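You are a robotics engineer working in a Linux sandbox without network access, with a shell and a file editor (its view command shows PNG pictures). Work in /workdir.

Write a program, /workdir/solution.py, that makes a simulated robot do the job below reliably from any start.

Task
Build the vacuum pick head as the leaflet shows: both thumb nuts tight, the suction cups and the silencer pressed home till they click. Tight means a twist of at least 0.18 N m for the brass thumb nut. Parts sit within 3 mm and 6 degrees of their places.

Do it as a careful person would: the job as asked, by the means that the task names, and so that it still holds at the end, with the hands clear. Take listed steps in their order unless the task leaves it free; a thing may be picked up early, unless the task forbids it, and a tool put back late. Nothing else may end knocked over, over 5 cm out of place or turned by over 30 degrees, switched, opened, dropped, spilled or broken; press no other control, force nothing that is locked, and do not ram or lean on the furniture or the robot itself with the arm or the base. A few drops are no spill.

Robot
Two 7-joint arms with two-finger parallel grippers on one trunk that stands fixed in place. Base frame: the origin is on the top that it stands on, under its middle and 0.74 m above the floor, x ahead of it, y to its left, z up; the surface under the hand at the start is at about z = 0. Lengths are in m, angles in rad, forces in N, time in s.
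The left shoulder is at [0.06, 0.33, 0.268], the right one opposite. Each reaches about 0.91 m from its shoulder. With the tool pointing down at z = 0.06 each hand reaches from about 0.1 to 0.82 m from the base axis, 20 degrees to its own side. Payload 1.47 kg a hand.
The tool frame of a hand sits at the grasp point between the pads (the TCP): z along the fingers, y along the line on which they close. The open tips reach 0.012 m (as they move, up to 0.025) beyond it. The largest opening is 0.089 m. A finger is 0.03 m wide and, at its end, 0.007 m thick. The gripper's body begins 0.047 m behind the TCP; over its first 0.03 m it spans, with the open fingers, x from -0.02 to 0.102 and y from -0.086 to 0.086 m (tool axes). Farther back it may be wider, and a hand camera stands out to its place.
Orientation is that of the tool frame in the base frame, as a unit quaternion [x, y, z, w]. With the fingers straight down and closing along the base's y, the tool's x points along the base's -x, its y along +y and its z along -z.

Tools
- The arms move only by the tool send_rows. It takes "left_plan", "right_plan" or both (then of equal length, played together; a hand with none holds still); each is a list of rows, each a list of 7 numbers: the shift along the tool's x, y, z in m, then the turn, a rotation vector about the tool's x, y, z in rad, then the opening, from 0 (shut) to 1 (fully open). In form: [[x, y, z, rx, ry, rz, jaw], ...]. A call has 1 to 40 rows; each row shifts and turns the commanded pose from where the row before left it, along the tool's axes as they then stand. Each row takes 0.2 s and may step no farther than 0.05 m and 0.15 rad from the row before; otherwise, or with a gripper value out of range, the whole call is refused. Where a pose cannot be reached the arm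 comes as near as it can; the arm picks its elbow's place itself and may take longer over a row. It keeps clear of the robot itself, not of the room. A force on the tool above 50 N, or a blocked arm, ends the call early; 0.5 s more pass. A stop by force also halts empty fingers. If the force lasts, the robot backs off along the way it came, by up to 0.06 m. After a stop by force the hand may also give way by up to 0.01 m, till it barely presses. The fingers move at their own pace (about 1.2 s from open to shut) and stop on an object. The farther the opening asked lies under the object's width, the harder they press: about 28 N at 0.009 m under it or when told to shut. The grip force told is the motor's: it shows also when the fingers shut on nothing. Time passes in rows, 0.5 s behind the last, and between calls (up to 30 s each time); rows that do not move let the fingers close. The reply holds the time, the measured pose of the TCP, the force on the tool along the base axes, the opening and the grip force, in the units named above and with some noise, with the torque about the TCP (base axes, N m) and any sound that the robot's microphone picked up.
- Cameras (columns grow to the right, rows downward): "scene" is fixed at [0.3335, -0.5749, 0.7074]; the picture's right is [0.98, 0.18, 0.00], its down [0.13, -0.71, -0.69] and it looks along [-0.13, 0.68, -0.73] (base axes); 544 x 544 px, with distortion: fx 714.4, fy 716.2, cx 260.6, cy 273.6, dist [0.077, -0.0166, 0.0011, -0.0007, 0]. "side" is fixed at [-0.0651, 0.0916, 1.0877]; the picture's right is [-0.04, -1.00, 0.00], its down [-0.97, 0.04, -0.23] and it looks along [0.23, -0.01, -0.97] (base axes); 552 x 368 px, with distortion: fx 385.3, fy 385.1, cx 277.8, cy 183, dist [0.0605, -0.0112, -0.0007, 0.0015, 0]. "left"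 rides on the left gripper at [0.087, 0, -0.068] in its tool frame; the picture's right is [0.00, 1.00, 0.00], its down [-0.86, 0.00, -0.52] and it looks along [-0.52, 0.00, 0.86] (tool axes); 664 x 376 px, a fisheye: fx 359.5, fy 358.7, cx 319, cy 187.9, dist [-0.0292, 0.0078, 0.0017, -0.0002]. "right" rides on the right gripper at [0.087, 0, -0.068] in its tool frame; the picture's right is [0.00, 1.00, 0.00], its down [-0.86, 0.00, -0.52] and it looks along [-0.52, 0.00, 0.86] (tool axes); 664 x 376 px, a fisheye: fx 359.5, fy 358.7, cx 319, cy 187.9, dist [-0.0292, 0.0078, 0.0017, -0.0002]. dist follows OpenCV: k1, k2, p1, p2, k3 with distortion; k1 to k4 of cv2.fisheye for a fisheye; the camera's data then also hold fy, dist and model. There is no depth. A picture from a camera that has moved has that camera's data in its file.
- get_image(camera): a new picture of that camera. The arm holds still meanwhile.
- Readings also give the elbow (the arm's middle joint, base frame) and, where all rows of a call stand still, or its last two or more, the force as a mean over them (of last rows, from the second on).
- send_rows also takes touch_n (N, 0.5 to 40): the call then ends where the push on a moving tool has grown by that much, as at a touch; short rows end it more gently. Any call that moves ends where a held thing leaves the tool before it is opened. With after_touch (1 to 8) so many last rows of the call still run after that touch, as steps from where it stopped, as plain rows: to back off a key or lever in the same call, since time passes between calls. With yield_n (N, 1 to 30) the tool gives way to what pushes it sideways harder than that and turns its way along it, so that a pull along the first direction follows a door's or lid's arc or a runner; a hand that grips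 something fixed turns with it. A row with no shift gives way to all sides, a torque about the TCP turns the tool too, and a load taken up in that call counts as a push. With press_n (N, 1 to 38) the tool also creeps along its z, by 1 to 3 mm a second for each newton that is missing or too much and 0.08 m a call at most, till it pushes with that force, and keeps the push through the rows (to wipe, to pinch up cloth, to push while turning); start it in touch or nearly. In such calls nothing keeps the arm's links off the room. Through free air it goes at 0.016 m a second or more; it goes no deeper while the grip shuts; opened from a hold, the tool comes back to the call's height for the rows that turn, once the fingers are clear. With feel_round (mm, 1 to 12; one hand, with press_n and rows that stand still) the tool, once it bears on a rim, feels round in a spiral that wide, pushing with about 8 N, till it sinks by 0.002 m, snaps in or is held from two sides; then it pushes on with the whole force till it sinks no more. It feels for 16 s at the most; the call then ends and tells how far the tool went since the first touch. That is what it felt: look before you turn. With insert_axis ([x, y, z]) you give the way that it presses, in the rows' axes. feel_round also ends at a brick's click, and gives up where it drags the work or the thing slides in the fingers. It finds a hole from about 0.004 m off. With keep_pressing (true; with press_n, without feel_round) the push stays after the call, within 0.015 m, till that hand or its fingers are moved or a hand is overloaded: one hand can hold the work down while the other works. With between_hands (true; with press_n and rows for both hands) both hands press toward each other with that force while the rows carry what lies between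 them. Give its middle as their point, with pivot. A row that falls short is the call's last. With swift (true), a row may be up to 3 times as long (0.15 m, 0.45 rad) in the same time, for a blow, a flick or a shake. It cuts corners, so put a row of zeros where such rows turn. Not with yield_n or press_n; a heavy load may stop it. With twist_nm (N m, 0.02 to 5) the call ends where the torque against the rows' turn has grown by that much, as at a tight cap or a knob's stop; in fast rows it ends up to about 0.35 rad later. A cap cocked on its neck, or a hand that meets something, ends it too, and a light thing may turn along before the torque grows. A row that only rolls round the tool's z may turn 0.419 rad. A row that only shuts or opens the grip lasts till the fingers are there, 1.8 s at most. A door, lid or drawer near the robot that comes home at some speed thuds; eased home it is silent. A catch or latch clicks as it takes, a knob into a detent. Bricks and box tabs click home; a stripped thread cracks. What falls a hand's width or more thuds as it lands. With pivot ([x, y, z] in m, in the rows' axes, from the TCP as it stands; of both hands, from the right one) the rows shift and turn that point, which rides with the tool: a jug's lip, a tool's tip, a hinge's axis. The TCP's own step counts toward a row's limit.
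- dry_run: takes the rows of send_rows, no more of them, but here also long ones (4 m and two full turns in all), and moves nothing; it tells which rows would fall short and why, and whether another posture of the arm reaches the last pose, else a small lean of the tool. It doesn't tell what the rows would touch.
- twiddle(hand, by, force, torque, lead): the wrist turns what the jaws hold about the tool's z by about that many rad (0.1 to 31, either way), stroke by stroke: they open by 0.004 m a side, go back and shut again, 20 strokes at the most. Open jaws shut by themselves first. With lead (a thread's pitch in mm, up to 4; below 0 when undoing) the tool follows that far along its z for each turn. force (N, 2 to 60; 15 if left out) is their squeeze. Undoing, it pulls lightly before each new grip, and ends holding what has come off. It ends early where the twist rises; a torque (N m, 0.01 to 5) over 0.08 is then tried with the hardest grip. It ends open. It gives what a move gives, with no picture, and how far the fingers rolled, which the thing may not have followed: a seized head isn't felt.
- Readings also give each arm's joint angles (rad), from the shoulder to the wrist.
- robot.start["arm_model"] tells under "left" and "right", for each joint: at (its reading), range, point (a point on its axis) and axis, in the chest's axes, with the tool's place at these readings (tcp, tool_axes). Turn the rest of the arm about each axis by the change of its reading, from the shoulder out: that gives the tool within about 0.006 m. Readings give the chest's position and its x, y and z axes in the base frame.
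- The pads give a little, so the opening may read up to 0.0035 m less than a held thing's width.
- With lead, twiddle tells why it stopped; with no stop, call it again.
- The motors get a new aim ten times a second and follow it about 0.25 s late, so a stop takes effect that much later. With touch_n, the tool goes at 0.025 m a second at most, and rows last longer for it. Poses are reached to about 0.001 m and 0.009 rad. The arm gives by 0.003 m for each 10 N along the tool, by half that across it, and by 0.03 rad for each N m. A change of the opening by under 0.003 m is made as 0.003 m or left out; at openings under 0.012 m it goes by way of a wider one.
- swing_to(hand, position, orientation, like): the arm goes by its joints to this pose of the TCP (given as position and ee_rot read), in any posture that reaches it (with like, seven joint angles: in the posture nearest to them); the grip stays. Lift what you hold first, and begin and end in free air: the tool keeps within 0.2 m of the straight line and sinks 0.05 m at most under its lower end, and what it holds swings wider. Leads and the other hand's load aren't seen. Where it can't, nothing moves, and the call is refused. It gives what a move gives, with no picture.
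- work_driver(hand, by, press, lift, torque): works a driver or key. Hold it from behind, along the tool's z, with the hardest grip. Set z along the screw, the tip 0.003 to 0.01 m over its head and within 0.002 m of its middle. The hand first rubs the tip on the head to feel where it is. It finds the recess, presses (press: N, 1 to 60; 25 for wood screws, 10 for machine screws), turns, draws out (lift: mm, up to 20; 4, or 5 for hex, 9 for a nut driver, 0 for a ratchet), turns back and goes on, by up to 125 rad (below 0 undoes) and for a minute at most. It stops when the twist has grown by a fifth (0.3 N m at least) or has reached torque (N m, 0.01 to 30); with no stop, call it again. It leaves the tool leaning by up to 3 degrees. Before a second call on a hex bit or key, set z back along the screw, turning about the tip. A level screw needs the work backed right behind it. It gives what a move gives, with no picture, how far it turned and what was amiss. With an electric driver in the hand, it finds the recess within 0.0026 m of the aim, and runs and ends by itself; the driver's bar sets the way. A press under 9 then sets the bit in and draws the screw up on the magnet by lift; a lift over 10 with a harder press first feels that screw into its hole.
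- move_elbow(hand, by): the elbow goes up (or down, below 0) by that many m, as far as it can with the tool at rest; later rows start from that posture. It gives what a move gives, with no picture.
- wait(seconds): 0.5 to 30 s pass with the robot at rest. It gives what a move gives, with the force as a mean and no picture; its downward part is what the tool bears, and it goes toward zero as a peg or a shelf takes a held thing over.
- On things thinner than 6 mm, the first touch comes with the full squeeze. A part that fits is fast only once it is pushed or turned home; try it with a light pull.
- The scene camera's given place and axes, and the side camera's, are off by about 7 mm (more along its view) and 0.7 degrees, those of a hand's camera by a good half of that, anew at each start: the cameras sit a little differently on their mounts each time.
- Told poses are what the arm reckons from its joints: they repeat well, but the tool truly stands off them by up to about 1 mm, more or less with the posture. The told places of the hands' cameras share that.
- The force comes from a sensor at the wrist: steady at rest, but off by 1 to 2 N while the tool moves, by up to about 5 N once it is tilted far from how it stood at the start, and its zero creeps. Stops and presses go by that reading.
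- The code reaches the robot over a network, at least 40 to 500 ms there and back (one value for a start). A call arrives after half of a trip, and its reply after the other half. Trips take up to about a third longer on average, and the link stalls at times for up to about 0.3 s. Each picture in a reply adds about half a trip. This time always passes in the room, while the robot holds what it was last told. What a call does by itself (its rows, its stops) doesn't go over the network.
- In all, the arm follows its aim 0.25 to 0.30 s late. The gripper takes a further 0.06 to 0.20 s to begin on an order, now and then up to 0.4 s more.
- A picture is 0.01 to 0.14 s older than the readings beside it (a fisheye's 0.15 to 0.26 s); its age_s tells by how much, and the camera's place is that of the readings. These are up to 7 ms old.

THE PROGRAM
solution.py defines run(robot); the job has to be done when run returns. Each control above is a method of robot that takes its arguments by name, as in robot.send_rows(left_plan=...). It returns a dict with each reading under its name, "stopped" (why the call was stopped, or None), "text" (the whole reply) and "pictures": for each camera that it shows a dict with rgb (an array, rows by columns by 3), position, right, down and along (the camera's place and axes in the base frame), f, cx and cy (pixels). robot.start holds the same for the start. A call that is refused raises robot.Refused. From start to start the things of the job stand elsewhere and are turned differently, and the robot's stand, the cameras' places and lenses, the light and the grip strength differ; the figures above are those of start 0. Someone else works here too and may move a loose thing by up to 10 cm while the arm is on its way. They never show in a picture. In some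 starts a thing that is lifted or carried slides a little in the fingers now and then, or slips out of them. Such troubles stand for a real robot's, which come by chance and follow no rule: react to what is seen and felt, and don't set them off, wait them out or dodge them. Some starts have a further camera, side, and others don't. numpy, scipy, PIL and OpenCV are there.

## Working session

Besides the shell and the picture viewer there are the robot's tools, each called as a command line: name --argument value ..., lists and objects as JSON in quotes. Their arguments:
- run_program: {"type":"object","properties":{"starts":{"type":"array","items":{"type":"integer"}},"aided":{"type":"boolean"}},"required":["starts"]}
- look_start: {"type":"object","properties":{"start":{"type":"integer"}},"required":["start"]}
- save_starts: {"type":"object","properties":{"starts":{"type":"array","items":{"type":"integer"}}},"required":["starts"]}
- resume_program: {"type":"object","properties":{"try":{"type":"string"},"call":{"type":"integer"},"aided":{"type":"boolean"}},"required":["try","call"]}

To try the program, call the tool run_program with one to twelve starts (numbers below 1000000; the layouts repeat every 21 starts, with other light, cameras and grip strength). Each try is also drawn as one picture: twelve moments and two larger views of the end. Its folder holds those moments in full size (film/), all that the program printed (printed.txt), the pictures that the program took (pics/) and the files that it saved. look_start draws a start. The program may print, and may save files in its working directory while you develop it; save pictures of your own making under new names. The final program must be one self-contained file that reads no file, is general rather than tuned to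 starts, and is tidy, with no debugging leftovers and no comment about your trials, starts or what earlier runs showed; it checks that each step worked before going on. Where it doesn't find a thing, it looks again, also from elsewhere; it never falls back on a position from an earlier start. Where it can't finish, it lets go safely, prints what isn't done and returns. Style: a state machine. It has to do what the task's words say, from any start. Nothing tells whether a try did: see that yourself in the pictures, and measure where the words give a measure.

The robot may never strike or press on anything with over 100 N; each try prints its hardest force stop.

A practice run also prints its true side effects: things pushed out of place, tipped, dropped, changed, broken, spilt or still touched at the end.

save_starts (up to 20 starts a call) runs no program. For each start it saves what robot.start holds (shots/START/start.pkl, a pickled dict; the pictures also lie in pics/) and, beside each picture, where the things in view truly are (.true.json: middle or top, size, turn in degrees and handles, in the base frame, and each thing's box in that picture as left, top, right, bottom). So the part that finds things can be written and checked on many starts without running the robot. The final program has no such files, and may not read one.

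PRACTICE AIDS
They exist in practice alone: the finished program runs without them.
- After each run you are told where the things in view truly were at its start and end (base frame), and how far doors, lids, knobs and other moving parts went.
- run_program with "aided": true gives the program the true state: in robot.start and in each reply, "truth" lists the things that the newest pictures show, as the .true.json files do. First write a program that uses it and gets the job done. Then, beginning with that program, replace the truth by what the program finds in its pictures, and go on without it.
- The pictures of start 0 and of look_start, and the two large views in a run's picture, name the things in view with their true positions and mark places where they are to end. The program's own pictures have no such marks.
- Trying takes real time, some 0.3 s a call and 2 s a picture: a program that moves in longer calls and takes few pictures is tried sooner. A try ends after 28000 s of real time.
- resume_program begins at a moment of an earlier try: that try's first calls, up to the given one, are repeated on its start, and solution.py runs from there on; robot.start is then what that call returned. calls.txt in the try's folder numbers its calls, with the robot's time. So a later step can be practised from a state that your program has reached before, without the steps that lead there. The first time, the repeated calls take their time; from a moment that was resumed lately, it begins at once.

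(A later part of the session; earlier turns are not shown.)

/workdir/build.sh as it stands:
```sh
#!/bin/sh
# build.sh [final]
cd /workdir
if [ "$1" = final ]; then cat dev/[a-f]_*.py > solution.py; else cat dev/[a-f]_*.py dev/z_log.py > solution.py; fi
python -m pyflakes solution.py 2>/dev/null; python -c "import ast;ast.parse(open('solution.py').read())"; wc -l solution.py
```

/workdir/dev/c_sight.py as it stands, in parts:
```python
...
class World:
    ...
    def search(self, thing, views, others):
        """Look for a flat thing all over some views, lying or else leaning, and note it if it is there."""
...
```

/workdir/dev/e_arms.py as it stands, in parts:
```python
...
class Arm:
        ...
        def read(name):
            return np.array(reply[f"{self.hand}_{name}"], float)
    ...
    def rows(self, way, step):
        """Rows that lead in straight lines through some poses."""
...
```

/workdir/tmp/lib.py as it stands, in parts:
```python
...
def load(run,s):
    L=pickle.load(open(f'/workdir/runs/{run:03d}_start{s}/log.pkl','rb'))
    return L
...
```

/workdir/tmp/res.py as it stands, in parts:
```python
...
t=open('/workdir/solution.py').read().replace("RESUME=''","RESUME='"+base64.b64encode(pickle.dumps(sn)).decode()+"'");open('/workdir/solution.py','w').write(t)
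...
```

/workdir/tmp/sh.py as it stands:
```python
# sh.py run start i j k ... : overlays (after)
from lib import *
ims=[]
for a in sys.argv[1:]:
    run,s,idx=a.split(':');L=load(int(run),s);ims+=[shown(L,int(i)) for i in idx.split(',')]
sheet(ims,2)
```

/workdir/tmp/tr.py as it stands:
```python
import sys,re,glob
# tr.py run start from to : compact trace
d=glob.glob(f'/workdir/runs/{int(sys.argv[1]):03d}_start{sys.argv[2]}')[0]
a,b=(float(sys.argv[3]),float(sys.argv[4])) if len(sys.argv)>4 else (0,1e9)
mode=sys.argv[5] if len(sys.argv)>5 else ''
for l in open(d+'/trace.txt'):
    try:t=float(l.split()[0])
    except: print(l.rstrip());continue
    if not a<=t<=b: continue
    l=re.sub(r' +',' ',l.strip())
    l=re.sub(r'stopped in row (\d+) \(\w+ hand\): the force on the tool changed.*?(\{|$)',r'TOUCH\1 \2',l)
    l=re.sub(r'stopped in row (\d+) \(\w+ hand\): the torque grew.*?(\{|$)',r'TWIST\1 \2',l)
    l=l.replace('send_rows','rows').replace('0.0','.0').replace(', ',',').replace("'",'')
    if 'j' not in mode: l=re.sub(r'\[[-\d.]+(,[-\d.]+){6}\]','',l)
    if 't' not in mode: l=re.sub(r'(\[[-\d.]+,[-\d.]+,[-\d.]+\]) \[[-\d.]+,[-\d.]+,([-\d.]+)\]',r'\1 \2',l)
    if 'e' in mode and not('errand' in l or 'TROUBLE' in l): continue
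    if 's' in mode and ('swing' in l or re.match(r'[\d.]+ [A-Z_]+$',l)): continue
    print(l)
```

run_program --starts '[189,194,195,196,197,198,199,200,201,202,203,204]' --aided true

```text
start 189: the program ran to its end; ended at 720 s after 487 calls; force stops 0; side effects: none; picture: runs/039_start189/film.png
truly, at the start (base frame, m): sintered filter middle [0.086, 0.188, 0.007], turned 98.0 degrees; hard gasket middle [0.146, 0.509, 0.016], turned -104.0 degrees; cup plate middle [0.284, 0.415, 0.017], turned 62.0 degrees; brass thumb nut middle [0.329, -0.019, 0.008], turned -9.0 degrees; brass thumb nut middle [0.071, 0.05, 0.008], turned 70.0 degrees; suction cup middle [0.009, 0.226, 0.012], turned 172.0 degrees; suction cup middle [0.343, -0.138, 0.012], turned 131.0 degrees; suction cup middle [0.281, 0.267, 0.012], turned 166.0 degrees; suction cup middle [0.159, -0.252, 0.012], turned 103.0 degrees; suction cup middle [0.091, 0.023, 0.007], turned 29.0 degrees; plug-in silencer middle [0.079, -0.158, 0.02], turned -20.0 degrees; pick head leaflet middle [0.482, 0.109, 0.133], turned -94.0 degrees; peg board middle [0.25, -0.075, 0.011], turned -90.0 degrees; shipper leaflet middle [0.861, 0.285, 0.133], turned 90.0 degrees; plate rest middle [0.19, 0.498, 0.007], turned -104.0 degrees
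truly, at the end (base frame, m): sintered filter middle [0.262, 0.153, 0.021], turned -151.0 degrees; hard gasket middle [0.262, 0.154, 0.026], turned -151.0 degrees; cup plate middle [0.262, 0.154, 0.038], turned 30.0 degrees; brass thumb nut middle [0.346, 0.202, 0.044], turned -31.0 degrees; brass thumb nut middle [0.177, 0.106, 0.044], turned 139.0 degrees; suction cup middle [0.284, 0.166, 0.052], turned 110.0 degrees; suction cup middle [0.262, 0.154, 0.052], turned 160.0 degrees; suction cup middle [0.306, 0.178, 0.052], turned 90.0 degrees; suction cup middle [0.24, 0.141, 0.052], turned 116.0 degrees; suction cup middle [0.219, 0.129, 0.052], turned -59.0 degrees; plug-in silencer middle [0.134, 0.082, 0.035], turned -50.0 degrees
The pick head is built.
clock 720.2 pictures 52 cpu 74

start 194: the program ran to its end; ended at 982 s after 549 calls; force stops 0; side effects: none; picture: runs/039_start194/film.png
truly, at the start (base frame, m): sintered filter middle [0.301, 0.4, 0.007], turned 102.0 degrees; hard gasket middle [0.223, -0.137, 0.016], turned 74.0 degrees; cup plate middle [0.163, -0.093, 0.024], turned 69.0 degrees; brass thumb nut middle [0.243, 0.426, 0.008], turned -107.0 degrees; brass thumb nut middle [0.316, 0.246, 0.008], turned -108.0 degrees; suction cup middle [0.292, 0.445, 0.025], turned -111.0 degrees; suction cup middle [0.324, 0.418, 0.012], turned -25.0 degrees; suction cup middle [0.196, 0.584, 0.012], turned 74.0 degrees; suction cup middle [0.016, 0.656, 0.012], turned -175.0 degrees; suction cup middle [0.026, 0.411, 0.012], turned -171.0 degrees; plug-in silencer middle [0.191, 0.619, 0.02], turned -174.0 degrees; peg board middle [0.1, 0.525, 0.011], turned 90.0 degrees
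truly, at the end (base frame, m): sintered filter middle [0.293, 0.082, 0.021], turned 106.0 degrees; hard gasket middle [0.293, 0.083, 0.026], turned 106.0 degrees; cup plate middle [0.292, 0.084, 0.038], turned 106.0 degrees; brass thumb nut middle [0.318, -0.011, 0.044], turned -125.0 degrees; brass thumb nut middle [0.267, 0.177, 0.044], turned -141.0 degrees; suction cup middle [0.279, 0.132, 0.052], turned -79.0 degrees; suction cup middle [0.286, 0.108, 0.052], turned -8.0 degrees; suction cup middle [0.292, 0.084, 0.052], turned 74.0 degrees; suction cup middle [0.306, 0.035, 0.052], turned -121.0 degrees; suction cup middle [0.299, 0.059, 0.052], turned 5.0 degrees; plug-in silencer middle [0.331, -0.058, 0.035], turned 30.0 degrees
[165 p15] CARRY: the filter does not show in the fingers as it should
[169 p16] CARRY: the filter does not show in the fingers as it should
[708 p49] GRASP: the fingers shut on 0.0000 m instead of the suction cup
[748 p53] CARRY: the suction cup is not in the fingers
The pick head is built.
clock 982.1 pictures 67 cpu 143

start 195: the program ran to its end; ended at 757 s after 439 calls; force stops 0; side effects: none; picture: runs/039_start195/film.png
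truly, at the start (base frame, m): sintered filter middle [0.035, -0.128, 0.007], turned 7.0 degrees; hard gasket middle [0.294, -0.499, 0.016], turned 62.0 degrees; cup plate middle [0.195, -0.507, 0.022], turned -89.0 degrees; brass thumb nut middle [0.204, 0.027, 0.008], turned -144.0 degrees; brass thumb nut middle [0.278, -0.133, 0.008], turned -70.0 degrees; suction cup middle [0.278, -0.057, 0.012], turned -41.0 degrees; suction cup middle [0.259, 0.048, 0.012], turned 85.0 degrees; suction cup middle [0.337, -0.094, 0.012], turned 139.0 degrees; suction cup middle [0.295, 0.156, 0.012], turned 36.0 degrees; suction cup middle [0.28, 0.241, 0.012], turned -163.0 degrees; plug-in silencer middle [0.217, 0.158, 0.02], turned 79.0 degrees; plate rest middle [0.253, -0.478, 0.007], turned 62.0 degrees
truly, at the end (base frame, m): sintered filter middle [-0.045, -0.602, 0.021], turned -179.0 degrees; hard gasket middle [-0.045, -0.602, 0.026], turned 0.0 degrees; cup plate middle [-0.044, -0.602, 0.038], turned -179.0 degrees; brass thumb nut middle [0.053, -0.6, 0.044], turned 177.0 degrees; brass thumb nut middle [-0.141, -0.602, 0.044], turned -122.0 degrees; suction cup middle [-0.069, -0.602, 0.052], turned -154.0 degrees; suction cup middle [-0.044, -0.602, 0.052], turned -65.0 degrees; suction cup middle [-0.094, -0.602, 0.052], turned 20.0 degrees; suction cup middle [-0.019, -0.601, 0.052], turned -112.0 degrees; suction cup middle [0.006, -0.601, 0.052], turned 46.0 degrees; plug-in silencer middle [0.102, -0.6, 0.035], turned 66.0 degrees; vacuum manifold middle [-0.02, -0.601, 0.024], turned 1.0 degrees; dispenser pump middle [0.065, 0.76, 0.064], turned 90.0 degrees
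[232 p17] CARRY: the cup plate is not in the fingers
[280 p22] GRASP: stopped in row 4 (right hand): the held thing left the tool; the commanded pose is now the measured one
The pick head is built.
clock 756.8 pictures 47 cpu 43

start 196: the program ran to its end; ended at 640 s after 449 calls; force stops 0; side effects: none; picture: runs/039_start196/film.png
truly, at the start (base frame, m): sintered filter middle [0.061, -0.722, 0.007], turned 42.0 degrees; hard gasket middle [0.134, 0.056, 0.016], turned -90.0 degrees; cup plate middle [0.277, 0.012, 0.01], turned 114.0 degrees; brass thumb nut middle [0.059, -0.192, 0.008], turned 71.0 degrees; brass thumb nut middle [0.277, -0.403, 0.008], turned -101.0 degrees; suction cup middle [0.085, -0.624, 0.012], turned -37.0 degrees; suction cup middle [0.237, -0.767, 0.012], turned 132.0 degrees; suction cup middle [0.291, -0.285, 0.012], turned 50.0 degrees; suction cup middle [0.107, -0.563, 0.012], turned 164.0 degrees; suction cup middle [0.229, -0.337, 0.012], turned -133.0 degrees; plug-in silencer middle [0.14, -0.601, 0.02], turned 59.0 degrees; pick head leaflet middle [0.515, -0.228, 0.133], turned -82.0 degrees; peg board middle [0.25, -0.575, 0.011], turned -90.0 degrees; plate rest middle [0.179, 0.056, 0.007], turned -90.0 degrees
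truly, at the end (base frame, m): sintered filter middle [0.297, -0.196, 0.021], turned 136.0 degrees; hard gasket middle [0.296, -0.197, 0.026], turned 135.0 degrees; cup plate middle [0.297, -0.197, 0.038], turned 136.0 degrees; brass thumb nut middle [0.228, -0.129, 0.044], turned 66.0 degrees; brass thumb nut middle [0.366, -0.265, 0.044], turned -119.0 degrees; suction cup middle [0.279, -0.179, 0.052], turned 145.0 degrees; suction cup middle [0.261, -0.162, 0.052], turned -108.0 degrees; suction cup middle [0.333, -0.232, 0.052], turned 51.0 degrees; suction cup middle [0.297, -0.197, 0.052], turned 150.0 degrees; suction cup middle [0.315, -0.214, 0.052], turned -179.0 degrees; plug-in silencer middle [0.193, -0.095, 0.035], turned 150.0 degrees
The pick head is built.
clock 639.6 pictures 47 cpu 58

start 197: the program ran to its end; ended at 779 s after 507 calls; force stops 0; side effects: none; picture: runs/039_start197/film.png
truly, at the start (base frame, m): sintered filter middle [0.076, -0.07, 0.007], turned -86.0 degrees; hard gasket middle [0.157, 0.56, 0.016], turned -113.0 degrees; cup plate middle [0.24, 0.525, 0.024], turned -113.0 degrees; brass thumb nut middle [0.081, -0.178, 0.008], turned 162.0 degrees; brass thumb nut middle [0.071, 0.048, 0.008], turned 129.0 degrees; suction cup middle [0.032, -0.067, 0.012], turned -1.0 degrees; suction cup middle [0.185, -0.043, 0.012], turned 41.0 degrees; suction cup middle [0.279, 0.129, 0.012], turned -56.0 degrees; suction cup middle [0.254, -0.272, 0.012], turned -178.0 degrees; suction cup middle [0.303, -0.189, 0.012], turned 70.0 degrees; plug-in silencer middle [0.12, -0.068, 0.02], turned -75.0 degrees; pick head leaflet middle [0.486, 0.136, 0.133], turned -97.0 degrees; peg board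 middle [0.25, -0.075, 0.011], turned -90.0 degrees; plate rest middle [0.198, 0.542, 0.007], turned -113.0 degrees
truly, at the end (base frame, m): sintered filter middle [0.245, 0.185, 0.021], turned 45.0 degrees; hard gasket middle [0.244, 0.185, 0.026], turned -135.0 degrees; cup plate middle [0.244, 0.184, 0.038], turned -135.0 degrees; brass thumb nut middle [0.175, 0.116, 0.044], turned 111.0 degrees; brass thumb nut middle [0.313, 0.253, 0.044], turned -145.0 degrees; suction cup middle [0.244, 0.184, 0.052], turned -2.0 degrees; suction cup middle [0.227, 0.167, 0.052], turned 118.0 degrees; suction cup middle [0.209, 0.149, 0.052], turned -71.0 degrees; suction cup middle [0.28, 0.22, 0.052], turned 167.0 degrees; suction cup middle [0.262, 0.202, 0.052], turned 117.0 degrees; plug-in silencer middle [0.348, 0.287, 0.035], turned -46.0 degrees
The pick head is built.
clock 778.9 pictures 55 cpu 83

start 198: the program ran to its end; ended at 759 s after 409 calls; force stops 0; side effects: none; picture: runs/039_start198/film.png
truly, at the start (base frame, m): sintered filter middle [0.351, -0.102, 0.007], turned 60.0 degrees; hard gasket middle [0.147, 0.57, 0.016], turned -92.0 degrees; cup plate middle [0.245, 0.531, 0.024], turned 78.0 degrees; brass thumb nut middle [0.11, 0.032, 0.008], turned -51.0 degrees; brass thumb nut middle [0.136, -0.032, 0.008], turned -165.0 degrees; suction cup middle [0.349, 0.204, 0.012], turned 151.0 degrees; suction cup middle [0.223, -0.172, 0.012], turned 50.0 degrees; suction cup middle [-0.037, 0.121, 0.012], turned -118.0 degrees; suction cup middle [0.203, -0.068, 0.012], turned -90.0 degrees; suction cup middle [0.338, -0.112, 0.025], turned -102.0 degrees; plug-in silencer middle [0.136, -0.226, 0.02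], turned -114.0 degrees; pick head leaflet middle [0.496, 0.334, 0.133], turned -86.0 degrees; peg board middle [0.257, -0.062, 0.011], turned -90.0 degrees; vacuum manifold middle [0.16, 0.234, 0.024], turned -90.0 degrees
truly, at the end (base frame, m): sintered filter middle [0.306, 0.142, 0.021], turned 120.0 degrees; hard gasket middle [0.307, 0.142, 0.026], turned -60.0 degrees; cup plate middle [0.25, 0.118, 0.015], turned -43.0 degrees; brass thumb nut middle [0.11, 0.032, 0.008], turned -51.0 degrees; brass thumb nut middle [0.136, -0.032, 0.008], turned -165.0 degrees; suction cup middle [0.349, 0.204, 0.012], turned 151.0 degrees; suction cup middle [0.223, -0.172, 0.012], turned 50.0 degrees; suction cup middle [-0.037, 0.121, 0.012], turned -118.0 degrees; suction cup middle [0.203, -0.068, 0.012], turned -90.0 degrees; suction cup middle [0.4, -0.14, 0.012], turned -117.0 degrees; plug-in silencer middle [0.136, -0.226, 0.02], turned -114.0 degrees
[280 p21] LAY_IN: stopped in row 5 (left hand): the held thing left the tool; the commanded pose is now the measured one
No cup plate is to be found.
Not done: cup plate over the studs, thumb nut 1 tight, thumb nut 2 tight, suction cup 1 clicked home, suction cup 2 clicked home, suction cup 3 clicked home, suction cup 4 clicked home, suction cup 5 clicked home, silencer clicked home
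clock 759.2 pictures 88 cpu 85

start 199: the program ran to its end; ended at 669 s after 459 calls; force stops 0; side effects: none; picture: runs/039_start199/film.png
truly, at the start (base frame, m): sintered filter middle [0.205, 0.29, 0.007], turned 122.0 degrees; hard gasket middle [0.225, -0.584, 0.016], turned 91.0 degrees; cup plate middle [0.389, -0.561, 0.01], turned -78.0 degrees; brass thumb nut middle [0.289, -0.047, 0.008], turned 111.0 degrees; brass thumb nut middle [0.284, 0.062, 0.008], turned -112.0 degrees; suction cup middle [0.151, -0.197, 0.012], turned 169.0 degrees; suction cup middle [0.219, 0.103, 0.012], turned 7.0 degrees; suction cup middle [0.391, -0.172, 0.012], turned -4.0 degrees; suction cup middle [0.05, 0.124, 0.012], turned 39.0 degrees; suction cup middle [0.309, 0.145, 0.012], turned -96.0 degrees; plug-in silencer middle [0.061, 0.052, 0.02], turned -180.0 degrees; vacuum manifold middle [0.24, -0.235, 0.024], turned 90.0 degrees; peg board middle [0.15, 0.075, 0.011], turned 90.0 degrees
truly, at the end (base frame, m): sintered filter middle [0.314, -0.244, 0.021], turned 120.0 degrees; hard gasket middle [0.313, -0.244, 0.026], turned 120.0 degrees; cup plate middle [0.313, -0.244, 0.038], turned -60.0 degrees; brass thumb nut middle [0.362, -0.328, 0.044], turned 18.0 degrees; brass thumb nut middle [0.264, -0.16, 0.044], turned 117.0 degrees; suction cup middle [0.338, -0.288, 0.052], turned 169.0 degrees; suction cup middle [0.313, -0.244, 0.052], turned -40.0 degrees; suction cup middle [0.325, -0.266, 0.052], turned 25.0 degrees; suction cup middle [0.288, -0.201, 0.052], turned -20.0 degrees; suction cup middle [0.3, -0.223, 0.052], turned -97.0 degrees; plug-in silencer middle [0.239, -0.118, 0.035], turned 165.0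 degrees
The pick head is built.
clock 668.8 pictures 49 cpu 50

start 200: the program ran to its end; ended at 999 s after 660 calls; force stops 0; side effects: none; picture: runs/039_start200/film.png
truly, at the start (base frame, m): sintered filter middle [0.028, 0.161, 0.007], turned -107.0 degrees; hard gasket middle [0.039, 0.569, 0.016], turned -80.0 degrees; cup plate middle [0.145, 0.562, 0.024], turned 88.0 degrees; brass thumb nut middle [0.079, 0.053, 0.008], turned -105.0 degrees; brass thumb nut middle [0.308, 0.106, 0.008], turned -174.0 degrees; suction cup middle [0.077, 0.051, 0.028], turned -140.0 degrees; suction cup middle [0.083, -0.047, 0.012], turned 33.0 degrees; suction cup middle [0.301, -0.084, 0.012], turned 148.0 degrees; suction cup middle [0.223, -0.006, 0.028], turned 72.0 degrees; suction cup middle [0.346, 0.06, 0.012], turned 155.0 degrees; plug-in silencer middle [0.165, -0.17, 0.02], turned -126.0 degrees; pick head leaflet middle [0.507, 0.345, 0.133], turned -103.0 degrees; peg board middle [0.23, -0.111, 0.011], turned -90.0 degrees; vacuum manifold middle [0.16, 0.234, 0.024], turned -90.0 degrees
truly, at the end (base frame, m): sintered filter middle [0.367, -0.116, 0.021], turned -120.0 degrees; hard gasket middle [0.367, -0.117, 0.026], turned -120.0 degrees; cup plate middle [0.368, -0.117, 0.038], turned 60.0 degrees; brass thumb nut middle [0.319, -0.2, 0.044], turned -66.0 degrees; brass thumb nut middle [0.416, -0.032, 0.044], turned 68.0 degrees; suction cup middle [0.38, -0.095, 0.052], turned -46.0 degrees; suction cup middle [0.393, -0.074, 0.052], turned 138.0 degrees; suction cup middle [0.355, -0.139, 0.052], turned 178.0 degrees; suction cup middle [0.368, -0.117, 0.052], turned 42.0 degrees; suction cup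 middle [0.343, -0.16, 0.052], turned 120.0 degrees; plug-in silencer middle [0.44, 0.01, 0.035], turned -96.0 degrees
[244 p20] GRASP: stopped in row 4 (left hand): the held thing left the tool; the commanded pose is now the measured one
[606 p70] APPROACH: no grasp stands up to a closer look
The pick head is built.
clock 998.6 pictures 99 cpu 124

start 201: the program ran to its end; ended at 736 s after 507 calls; force stops 0; side effects: none; picture: runs/039_start201/film.png
truly, at the start (base frame, m): sintered filter middle [0.303, 0.26, 0.007], turned 119.0 degrees; hard gasket middle [0.232, -0.056, 0.016], turned 117.0 degrees; cup plate middle [0.14, -0.071, 0.024], turned 96.0 degrees; brass thumb nut middle [0.116, 0.178, 0.008], turned -121.0 degrees; brass thumb nut middle [0.291, 0.633, 0.008], turned 129.0 degrees; suction cup middle [0.149, 0.541, 0.007], turned -71.0 degrees; suction cup middle [0.335, 0.336, 0.012], turned 89.0 degrees; suction cup middle [0.314, 0.48, 0.012], turned -29.0 degrees; suction cup middle [0.322, 0.558, 0.012], turned -153.0 degrees; suction cup middle [0.292, 0.42, 0.012], turned 135.0 degrees; plug-in silencer middle [0.029, 0.665, 0.02], turned 113.0 degrees; peg board middle [0.105, 0.623, 0.011], turned 90.0 degrees; plate rest middle [0.192, -0.077, 0.007], turned 117.0 degrees
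truly, at the end (base frame, m): sintered filter middle [0.244, 0.129, 0.021], turned 14.0 degrees; hard gasket middle [0.245, 0.128, 0.026], turned -166.0 degrees; cup plate middle [0.245, 0.128, 0.038], turned -166.0 degrees; brass thumb nut middle [0.151, 0.104, 0.044], turned -109.0 degrees; brass thumb nut middle [0.339, 0.152, 0.044], turned 33.0 degrees; suction cup middle [0.196, 0.115, 0.052], turned -151.0 degrees; suction cup middle [0.293, 0.14, 0.052], turned 148.0 degrees; suction cup middle [0.245, 0.128, 0.052], turned -165.0 degrees; suction cup middle [0.269, 0.134, 0.052], turned 176.0 degrees; suction cup middle [0.221, 0.121, 0.052], turned 73.0 degrees; plug-in silencer middle [0.103, 0.092, 0.035], turned 100.0 degrees; pick head leaflet middle [-0.15, 0.383, 0.133], turned 94.0 degrees
[449 p30] GRASP: the fingers shut on 0.0000 m instead of the suction cup
The pick head is built.
clock 736.0 pictures 56 cpu 76

start 202: the program ran to its end; ended at 794 s after 468 calls; force stops 0; side effects: none; picture: runs/039_start202/film.png
truly, at the start (base frame, m): sintered filter middle [0.06, -0.496, 0.007], turned 52.0 degrees; hard gasket middle [0.11, 0.109, 0.016], turned -81.0 degrees; cup plate middle [0.231, 0.168, 0.023], turned -92.0 degrees; brass thumb nut middle [0.26, -0.169, 0.008], turned 9.0 degrees; brass thumb nut middle [0.33, -0.378, 0.008], turned 5.0 degrees; suction cup middle [-0.011, -0.219, 0.012], turned -82.0 degrees; suction cup middle [0.105, -0.234, 0.012], turned -57.0 degrees; suction cup middle [0.146, -0.415, 0.012], turned 83.0 degrees; suction cup middle [0.301, -0.537, 0.012], turned -148.0 degrees; suction cup middle [0.265, -0.634, 0.012], turned -96.0 degrees; plug-in silencer middle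 [0.302, -0.612, 0.02], turned 57.0 degrees; pick head leaflet middle [0.468, -0.187, 0.133], turned -90.0 degrees; vacuum manifold middle [0.16, -0.165, 0.024], turned -90.0 degrees; peg board middle [0.232, -0.499, 0.011], turned -90.0 degrees; plate rest middle [0.154, 0.116, 0.007], turned -81.0 degrees
truly, at the end (base frame, m): sintered filter middle [0.326, 0.123, 0.021], turned 75.0 degrees; hard gasket middle [0.327, 0.124, 0.026], turned -105.0 degrees; cup plate middle [0.326, 0.124, 0.038], turned 75.0 degrees; brass thumb nut middle [0.351, 0.217, 0.044], turned 95.0 degrees; brass thumb nut middle [0.301, 0.03, 0.044], turned 47.0 degrees; suction cup middle [0.333, 0.148, 0.052], turned -68.0 degrees; suction cup middle [0.339, 0.172, 0.052], turned 168.0 degrees; suction cup middle [0.326, 0.124, 0.052], turned -126.0 degrees; suction cup middle [0.32, 0.1, 0.052], turned -119.0 degrees; suction cup middle [0.313, 0.076, 0.052], turned -20.0 degrees; plug-in silencer middle [0.288, -0.018, 0.035], turned 71.0 degrees
The pick head is built.
clock 793.4 pictures 46 cpu 52

start 203: the program ran to its end; ended at 916 s after 510 calls; force stops 0; side effects: none; picture: runs/039_start203/film.png
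truly, at the start (base frame, m): sintered filter middle [0.208, 0.075, 0.007], turned -121.0 degrees; hard gasket middle [0.285, -0.48, 0.016], turned 98.0 degrees; cup plate middle [0.196, -0.492, 0.024], turned 98.0 degrees; brass thumb nut middle [0.032, -0.136, 0.008], turned 113.0 degrees; brass thumb nut middle [0.26, -0.045, 0.008], turned 4.0 degrees; suction cup middle [0.165, -0.021, 0.012], turned 132.0 degrees; suction cup middle [0.282, -0.215, 0.012], turned -89.0 degrees; suction cup middle [0.016, 0.104, 0.012], turned 21.0 degrees; suction cup middle [0.14, 0.137, 0.012], turned -147.0 degrees; suction cup middle [0.3, 0.008, 0.012], turned 55.0 degrees; plug-in silencer middle [0.171, 0.214, 0.02], turned -117.0 degrees; plate rest middle [0.241, -0.486, 0.007], turned 98.0 degrees; vacuum manifold middle [0.19, -0.185, 0.024], turned 90.0 degrees; peg board middle [0.1, 0.125, 0.011], turned 90.0 degrees
truly, at the end (base frame, m): sintered filter middle [0.091, -0.714, 0.021], turned 169.0 degrees; hard gasket middle [0.089, -0.713, 0.026], turned -11.0 degrees; cup plate middle [0.089, -0.714, 0.038], turned -11.0 degrees; brass thumb nut middle [-0.005, -0.696, 0.044], turned 18.0 degrees; brass thumb nut middle [0.185, -0.732, 0.044], turned -4.0 degrees; suction cup middle [0.114, -0.719, 0.052], turned 105.0 degrees; suction cup middle [0.138, -0.724, 0.052], turned -130.0 degrees; suction cup middle [0.065, -0.71, 0.052], turned -21.0 degrees; suction cup middle [0.04, -0.705, 0.052], turned 22.0 degrees; suction cup middle [0.089, -0.714, 0.052], turned -143.0 degrees; plug-in silencer middle [-0.053, -0.687, 0.035], turned -112.0 degrees; dispenser pump middle [0.065, 0.76, 0.064], turned 90.0 degrees
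[81 p8] CARRY: the manifold is not in the fingers
[282 p20] CARRY: the thumb nut is not in the fingers
[436 p27] GRASP: stopped in row 4 (right hand): the held thing left the tool; the commanded pose is now the measured one
The pick head is built.
clock 915.6 pictures 56 cpu 142

start 204: the program ran to its end; ended at 764 s after 490 calls; force stops 0; side effects: none; picture: runs/039_start204/film.png
truly, at the start (base frame, m): sintered filter middle [0.173, -0.43, 0.007], turned -105.0 degrees; hard gasket middle [0.18, 0.347, 0.016], turned -91.0 degrees; cup plate middle [0.331, 0.389, 0.017], turned -89.0 degrees; brass thumb nut middle [0.082, -0.053, 0.008], turned -32.0 degrees; brass thumb nut middle [0.054, -0.225, 0.008], turned -63.0 degrees; suction cup middle [0.216, -0.268, 0.012], turned 141.0 degrees; suction cup middle [0.294, -0.322, 0.012], turned 36.0 degrees; suction cup middle [0.272, -0.016, 0.012], turned -107.0 degrees; suction cup middle [0.297, -0.093, 0.012], turned 91.0 degrees; suction cup middle [0.009, -0.112, 0.012], turned -158.0 degrees; plug-in silencer middle [0.089, -0.151, 0.02], turned -79.0 degrees; pick head leaflet middle [0.503, -0.035, 0.133], turned -80.0 degrees; peg board middle [0.25, -0.275, 0.011], turned -90.0 degrees; vacuum manifold middle [0.16, 0.034, 0.024], turned -90.0 degrees
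truly, at the end (base frame, m): sintered filter middle [0.198, 0.066, 0.021], turned 90.0 degrees; hard gasket middle [0.197, 0.066, 0.026], turned 90.0 degrees; cup plate middle [0.197, 0.066, 0.038], turned -90.0 degrees; brass thumb nut middle [0.197, 0.163, 0.044], turned -52.0 degrees; brass thumb nut middle [0.199, -0.031, 0.044], turned -39.0 degrees; suction cup middle [0.197, 0.041, 0.052], turned -144.0 degrees; suction cup middle [0.198, 0.016, 0.052], turned 82.0 degrees; suction cup middle [0.197, 0.116, 0.052], turned -106.0 degrees; suction cup middle [0.197, 0.091, 0.052], turned -149.0 degrees; suction cup middle [0.197, 0.066, 0.052], turned 159.0 degrees; plug-in silencer middle [0.199, -0.08, 0.035], turned -64.0 degrees
The pick head is built.
clock 763.8 pictures 50 cpu 67
```

```bash
cd /workdir/tmp; export OMP_NUM_THREADS=1; python tr.py 039 198 262 310 t; python sh.py 39:198:21,22,23,24
```

```text
263.2 rows l 4 [0.2444 0.5311 .0561] [0.3,-0.2,-0.2] [.01,.06,.0] .0637 
265.3 rows l 6 {touch_n: 4} [0.2450 0.5314 .0364] [0.3,-0.5,.0] [.08,.06,.0] .0637 
267.6 rows l 1 [0.2450 0.5314 .0365] [0.3,-0.2,.0] [.05,.06,.0] .0481 
269.4 rows l 4 [0.2440 0.5303 0.1221] [0.4,-0.4,-2.7] [.07,.08,-.01] .0481 
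269.4 CARRY
272.9 swing_to l 0 [0.2801 0.3302 0.1498] [0.6,-0.2,-2.5] [.04,0.1,-.02] .0481 
275.0 swing_to l 0 [0.3732 0.1796 0.1358] [0.3,.0,-2.2] [.02,.08,-.01] .0481 
276.4 picture 21
276.4 LAY_IN
28.0 rows l 6 [0.3072 0.1422 0.1216] [0.6,-0.2,.0] [.02,.08,.0] .0345  stopped in row 5 (left hand): the held thing left the tool; the commanded pose is now the measured one
28.0 TROUBLE LAY_IN stopped in row 5 (left hand): the held thing left the tool; the commanded pose is now the measured one
28.0 RECOVER
283.2 rows l 1 [0.3072 0.1422 0.1215] [0.3,-0.6,0.1] [.09,.06,.0] .0644 
284.4 rows l 1 [0.3074 0.1426 0.1409] [0.4,-0.5,-0.1] [.07,.07,-.01] .0644 
285.9 picture 22
285.9 CHOOSE
285.9 SEARCH
289.7 swing_to l 0 [0.3067 0.1429 0.2003] [0.3,-0.3,-0.1] [.07,.05,-.02] .0644 
291.6 rows l 1 [0.3066 0.1424 0.2000] [0.5,-0.2,-0.2] [.04,.08,-.01] .0888 
293.0 picture 23
293.0 CHOOSE
293.0 SEARCH
296.4 swing_to l 0 [0.3002 0.1396 0.2696] [0.5,-0.6,-0.2] [.09,.09,-.01] .0888 
297.8 picture 24
297.8 CHOOSE
297.8 SEARCH
300.9 swing_to l 0 [0.2802 0.2002 0.2701] [0.5,-0.9,-0.2] [0.15,.09,-.01] .0888 
302.2 picture 25
302.2 CHOOSE
302.2 SEARCH
305.7 swing_to l 0 [0.3599 0.1003 0.2696] [0.2,-0.5,-0.1] [.06,.04,.0] .0888 
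307.1 picture 26
307.1 CHOOSE
307.1 SEARCH
```

View /workdir/tmp/m.png

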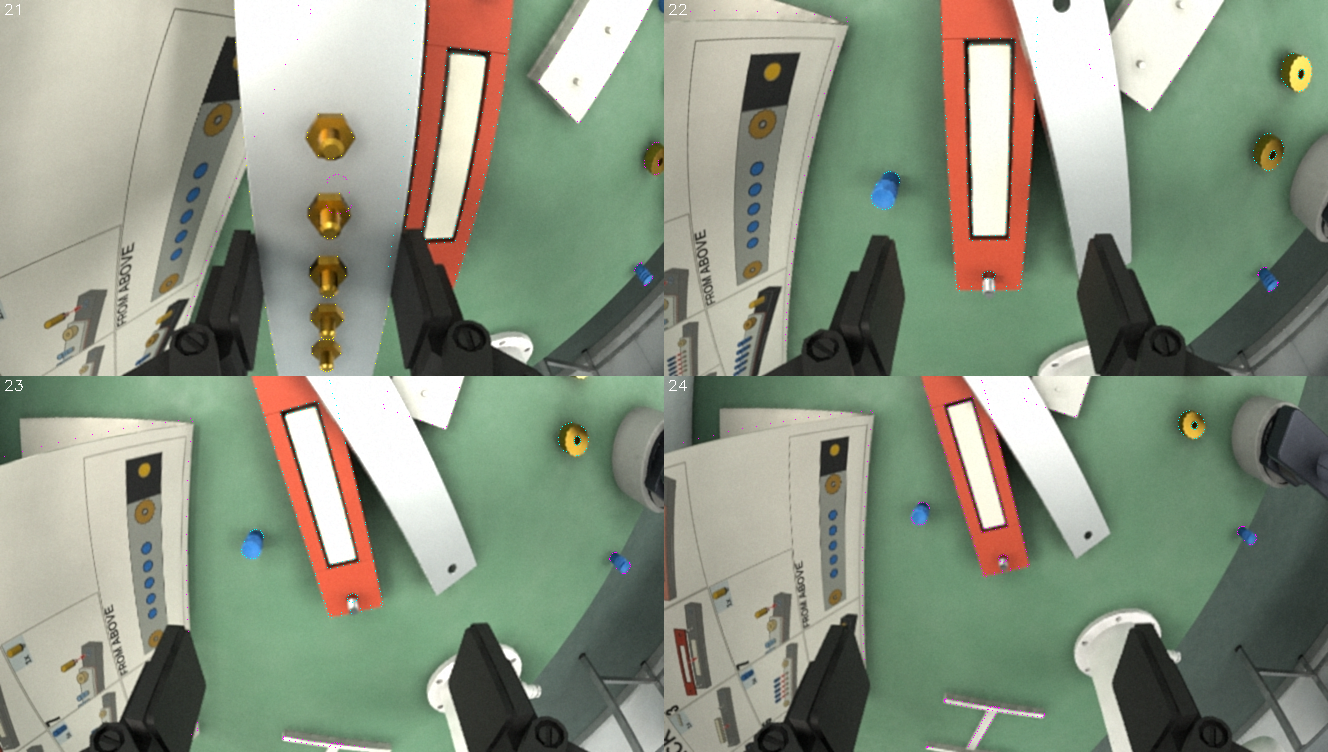

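```bash
cd /workdir/tmp; export OMP_NUM_THREADS=1; cat > t99.py <<'E'
import glob,re,collections
C=collections.Counter();n=0;rows=[]
for f in sorted(glob.glob('/workdir/runs/0*_start*/trace.txt')):
    run=int(f.split('/')[-2][:3])
    L=open(f).read().split('\n')
    if len(L)<200 or 'SURVEY' not in L[0]: continue
    n+=1;kind=None;z=None
    for l in L:
        m=re.search(r'errand \w+ (.*?) att',l)
        if m: kind=m.group(1)
        m=re.search(r'(?:send_rows|swing_to) . \d+ (?:\{.*?\})? *\[(\S+) (\S+) (\S+)\]',l)
        if m: z=float(m.group(3))
        if 'TROUBLE' in l and('not in the fingers' in l or 'left the tool' in l):
            C[kind]+=1
            if kind in('manifold','filter','gasket','cup plate'): rows.append((kind,f.split('/')[-2],l.split()[0],l.split()[2],z))
print(n,C)
for r in sorted(rows): print(*r)
E
python t99.py
```

```text
107 Counter({'thumb nut': 8, 'gasket': 6, 'manifold': 5, 'silencer': 2, 'suction cup': 2, 'cup plate': 2, 'filter': 1})
cup plate 039_start195 231.6 CARRY 0.1384
cup plate 039_start198 280.0 LAY_IN 0.1216
filter 037_start185 131.8 CARRY 0.1136
gasket 016_start17 179.6 CARRY 0.329
gasket 016_start20 164.3 CARRY 0.1974
gasket 016_start20 181.3 CARRY 0.2789
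gasket 016_start7 138.5 CARRY 0.1266
gasket 016_start9 179.8 CARRY 0.1315
gasket 028_start158 186.7 CARRY 0.1281
manifold 018_start113 87.7 CARRY 0.1174
manifold 033_start174 83.9 CARRY 0.118
manifold 033_start176 89.4 CARRY 0.1146
manifold 037_start191 89.9 GRASP 0.1148
manifold 039_start203 80.8 CARRY 0.1176
```

```bash
cd /workdir/tmp; export OMP_NUM_THREADS=1; cp -r ../dev ../dev_bak_1500; cat res.py; cat t90.py; python - <<'E'
from lib import *
L=load(39,198)
for i in (22,23,24): print([t for t in L[i]['truth'] if t['name']=='cup plate'])
E
```

```text
# res.py run start picture [n seats] [code file]: build solution.py that resumes after this picture; prints the call number
import pickle,sys,base64,subprocess,re
run,s,i=int(sys.argv[1]),sys.argv[2],int(sys.argv[3]);d=f'/workdir/runs/{run:03d}_start{s}'
l=pickle.load(open(d+'/log.pkl','rb'))[i];sn=dict(l['after'],hand=l['cam'],n=int(sys.argv[4]) if len(sys.argv)>4 else 99,code=open(sys.argv[5]).read() if len(sys.argv)>5 else '')
subprocess.run('/workdir/build.sh',shell=True,cwd='/workdir')
t=open('/workdir/solution.py').read().replace("RESUME=''","RESUME='"+base64.b64encode(pickle.dumps(sn)).decode()+"'");open('/workdir/solution.py','w').write(t)
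c=[x for x in open(d+'/calls.txt') if 'get_image' in x];print(c[i].strip()[:100],l['read']['clock'])
from lib import *
run,s=int(sys.argv[1]),int(sys.argv[2]);L=load(run,s)
for i in map(int,sys.argv[3].split(',')):
    l=L[i];print(i,'clock',l['read']['clock'])
    for t in l['truth']:
        if any(k in t['name'] for k in ('manifold','gasket','cup plate','filter')): print('   ',{k:v for k,v in t.items() if k in('name','centre','yaw','tilt','size')})
    for t in l['after']['things']:
        if t['kind']=='manifold':
            print('   belief',np.round(t['frame'][:3,3],4),round(np.degrees(yaw_of(t['frame'])),1),t['fresh'],{k:(np.round(z[:3,3]*1e3,1).tolist(),np.round(np.degrees(turn_of(z)),1).tolist()) for k,z in t['fitted'].items()})
[{'name': 'cup plate', 'centre': [0.25, 0.118, 0.015], 'size': [0.226, 0.048, 0.02], 'yaw': -43.0, 'tilt': 166, 'foot_top_z': [-0.011, 0.042]}]
[{'name': 'cup plate', 'centre': [0.25, 0.118, 0.015], 'size': [0.226, 0.048, 0.02], 'yaw': -43.0, 'tilt': 166, 'foot_top_z': [-0.011, 0.042]}]
[{'name': 'cup plate', 'centre': [0.25, 0.118, 0.015], 'size': [0.226, 0.048, 0.02], 'yaw': -43.0, 'tilt': 166, 'foot_top_z': [-0.011, 0.042]}]
```

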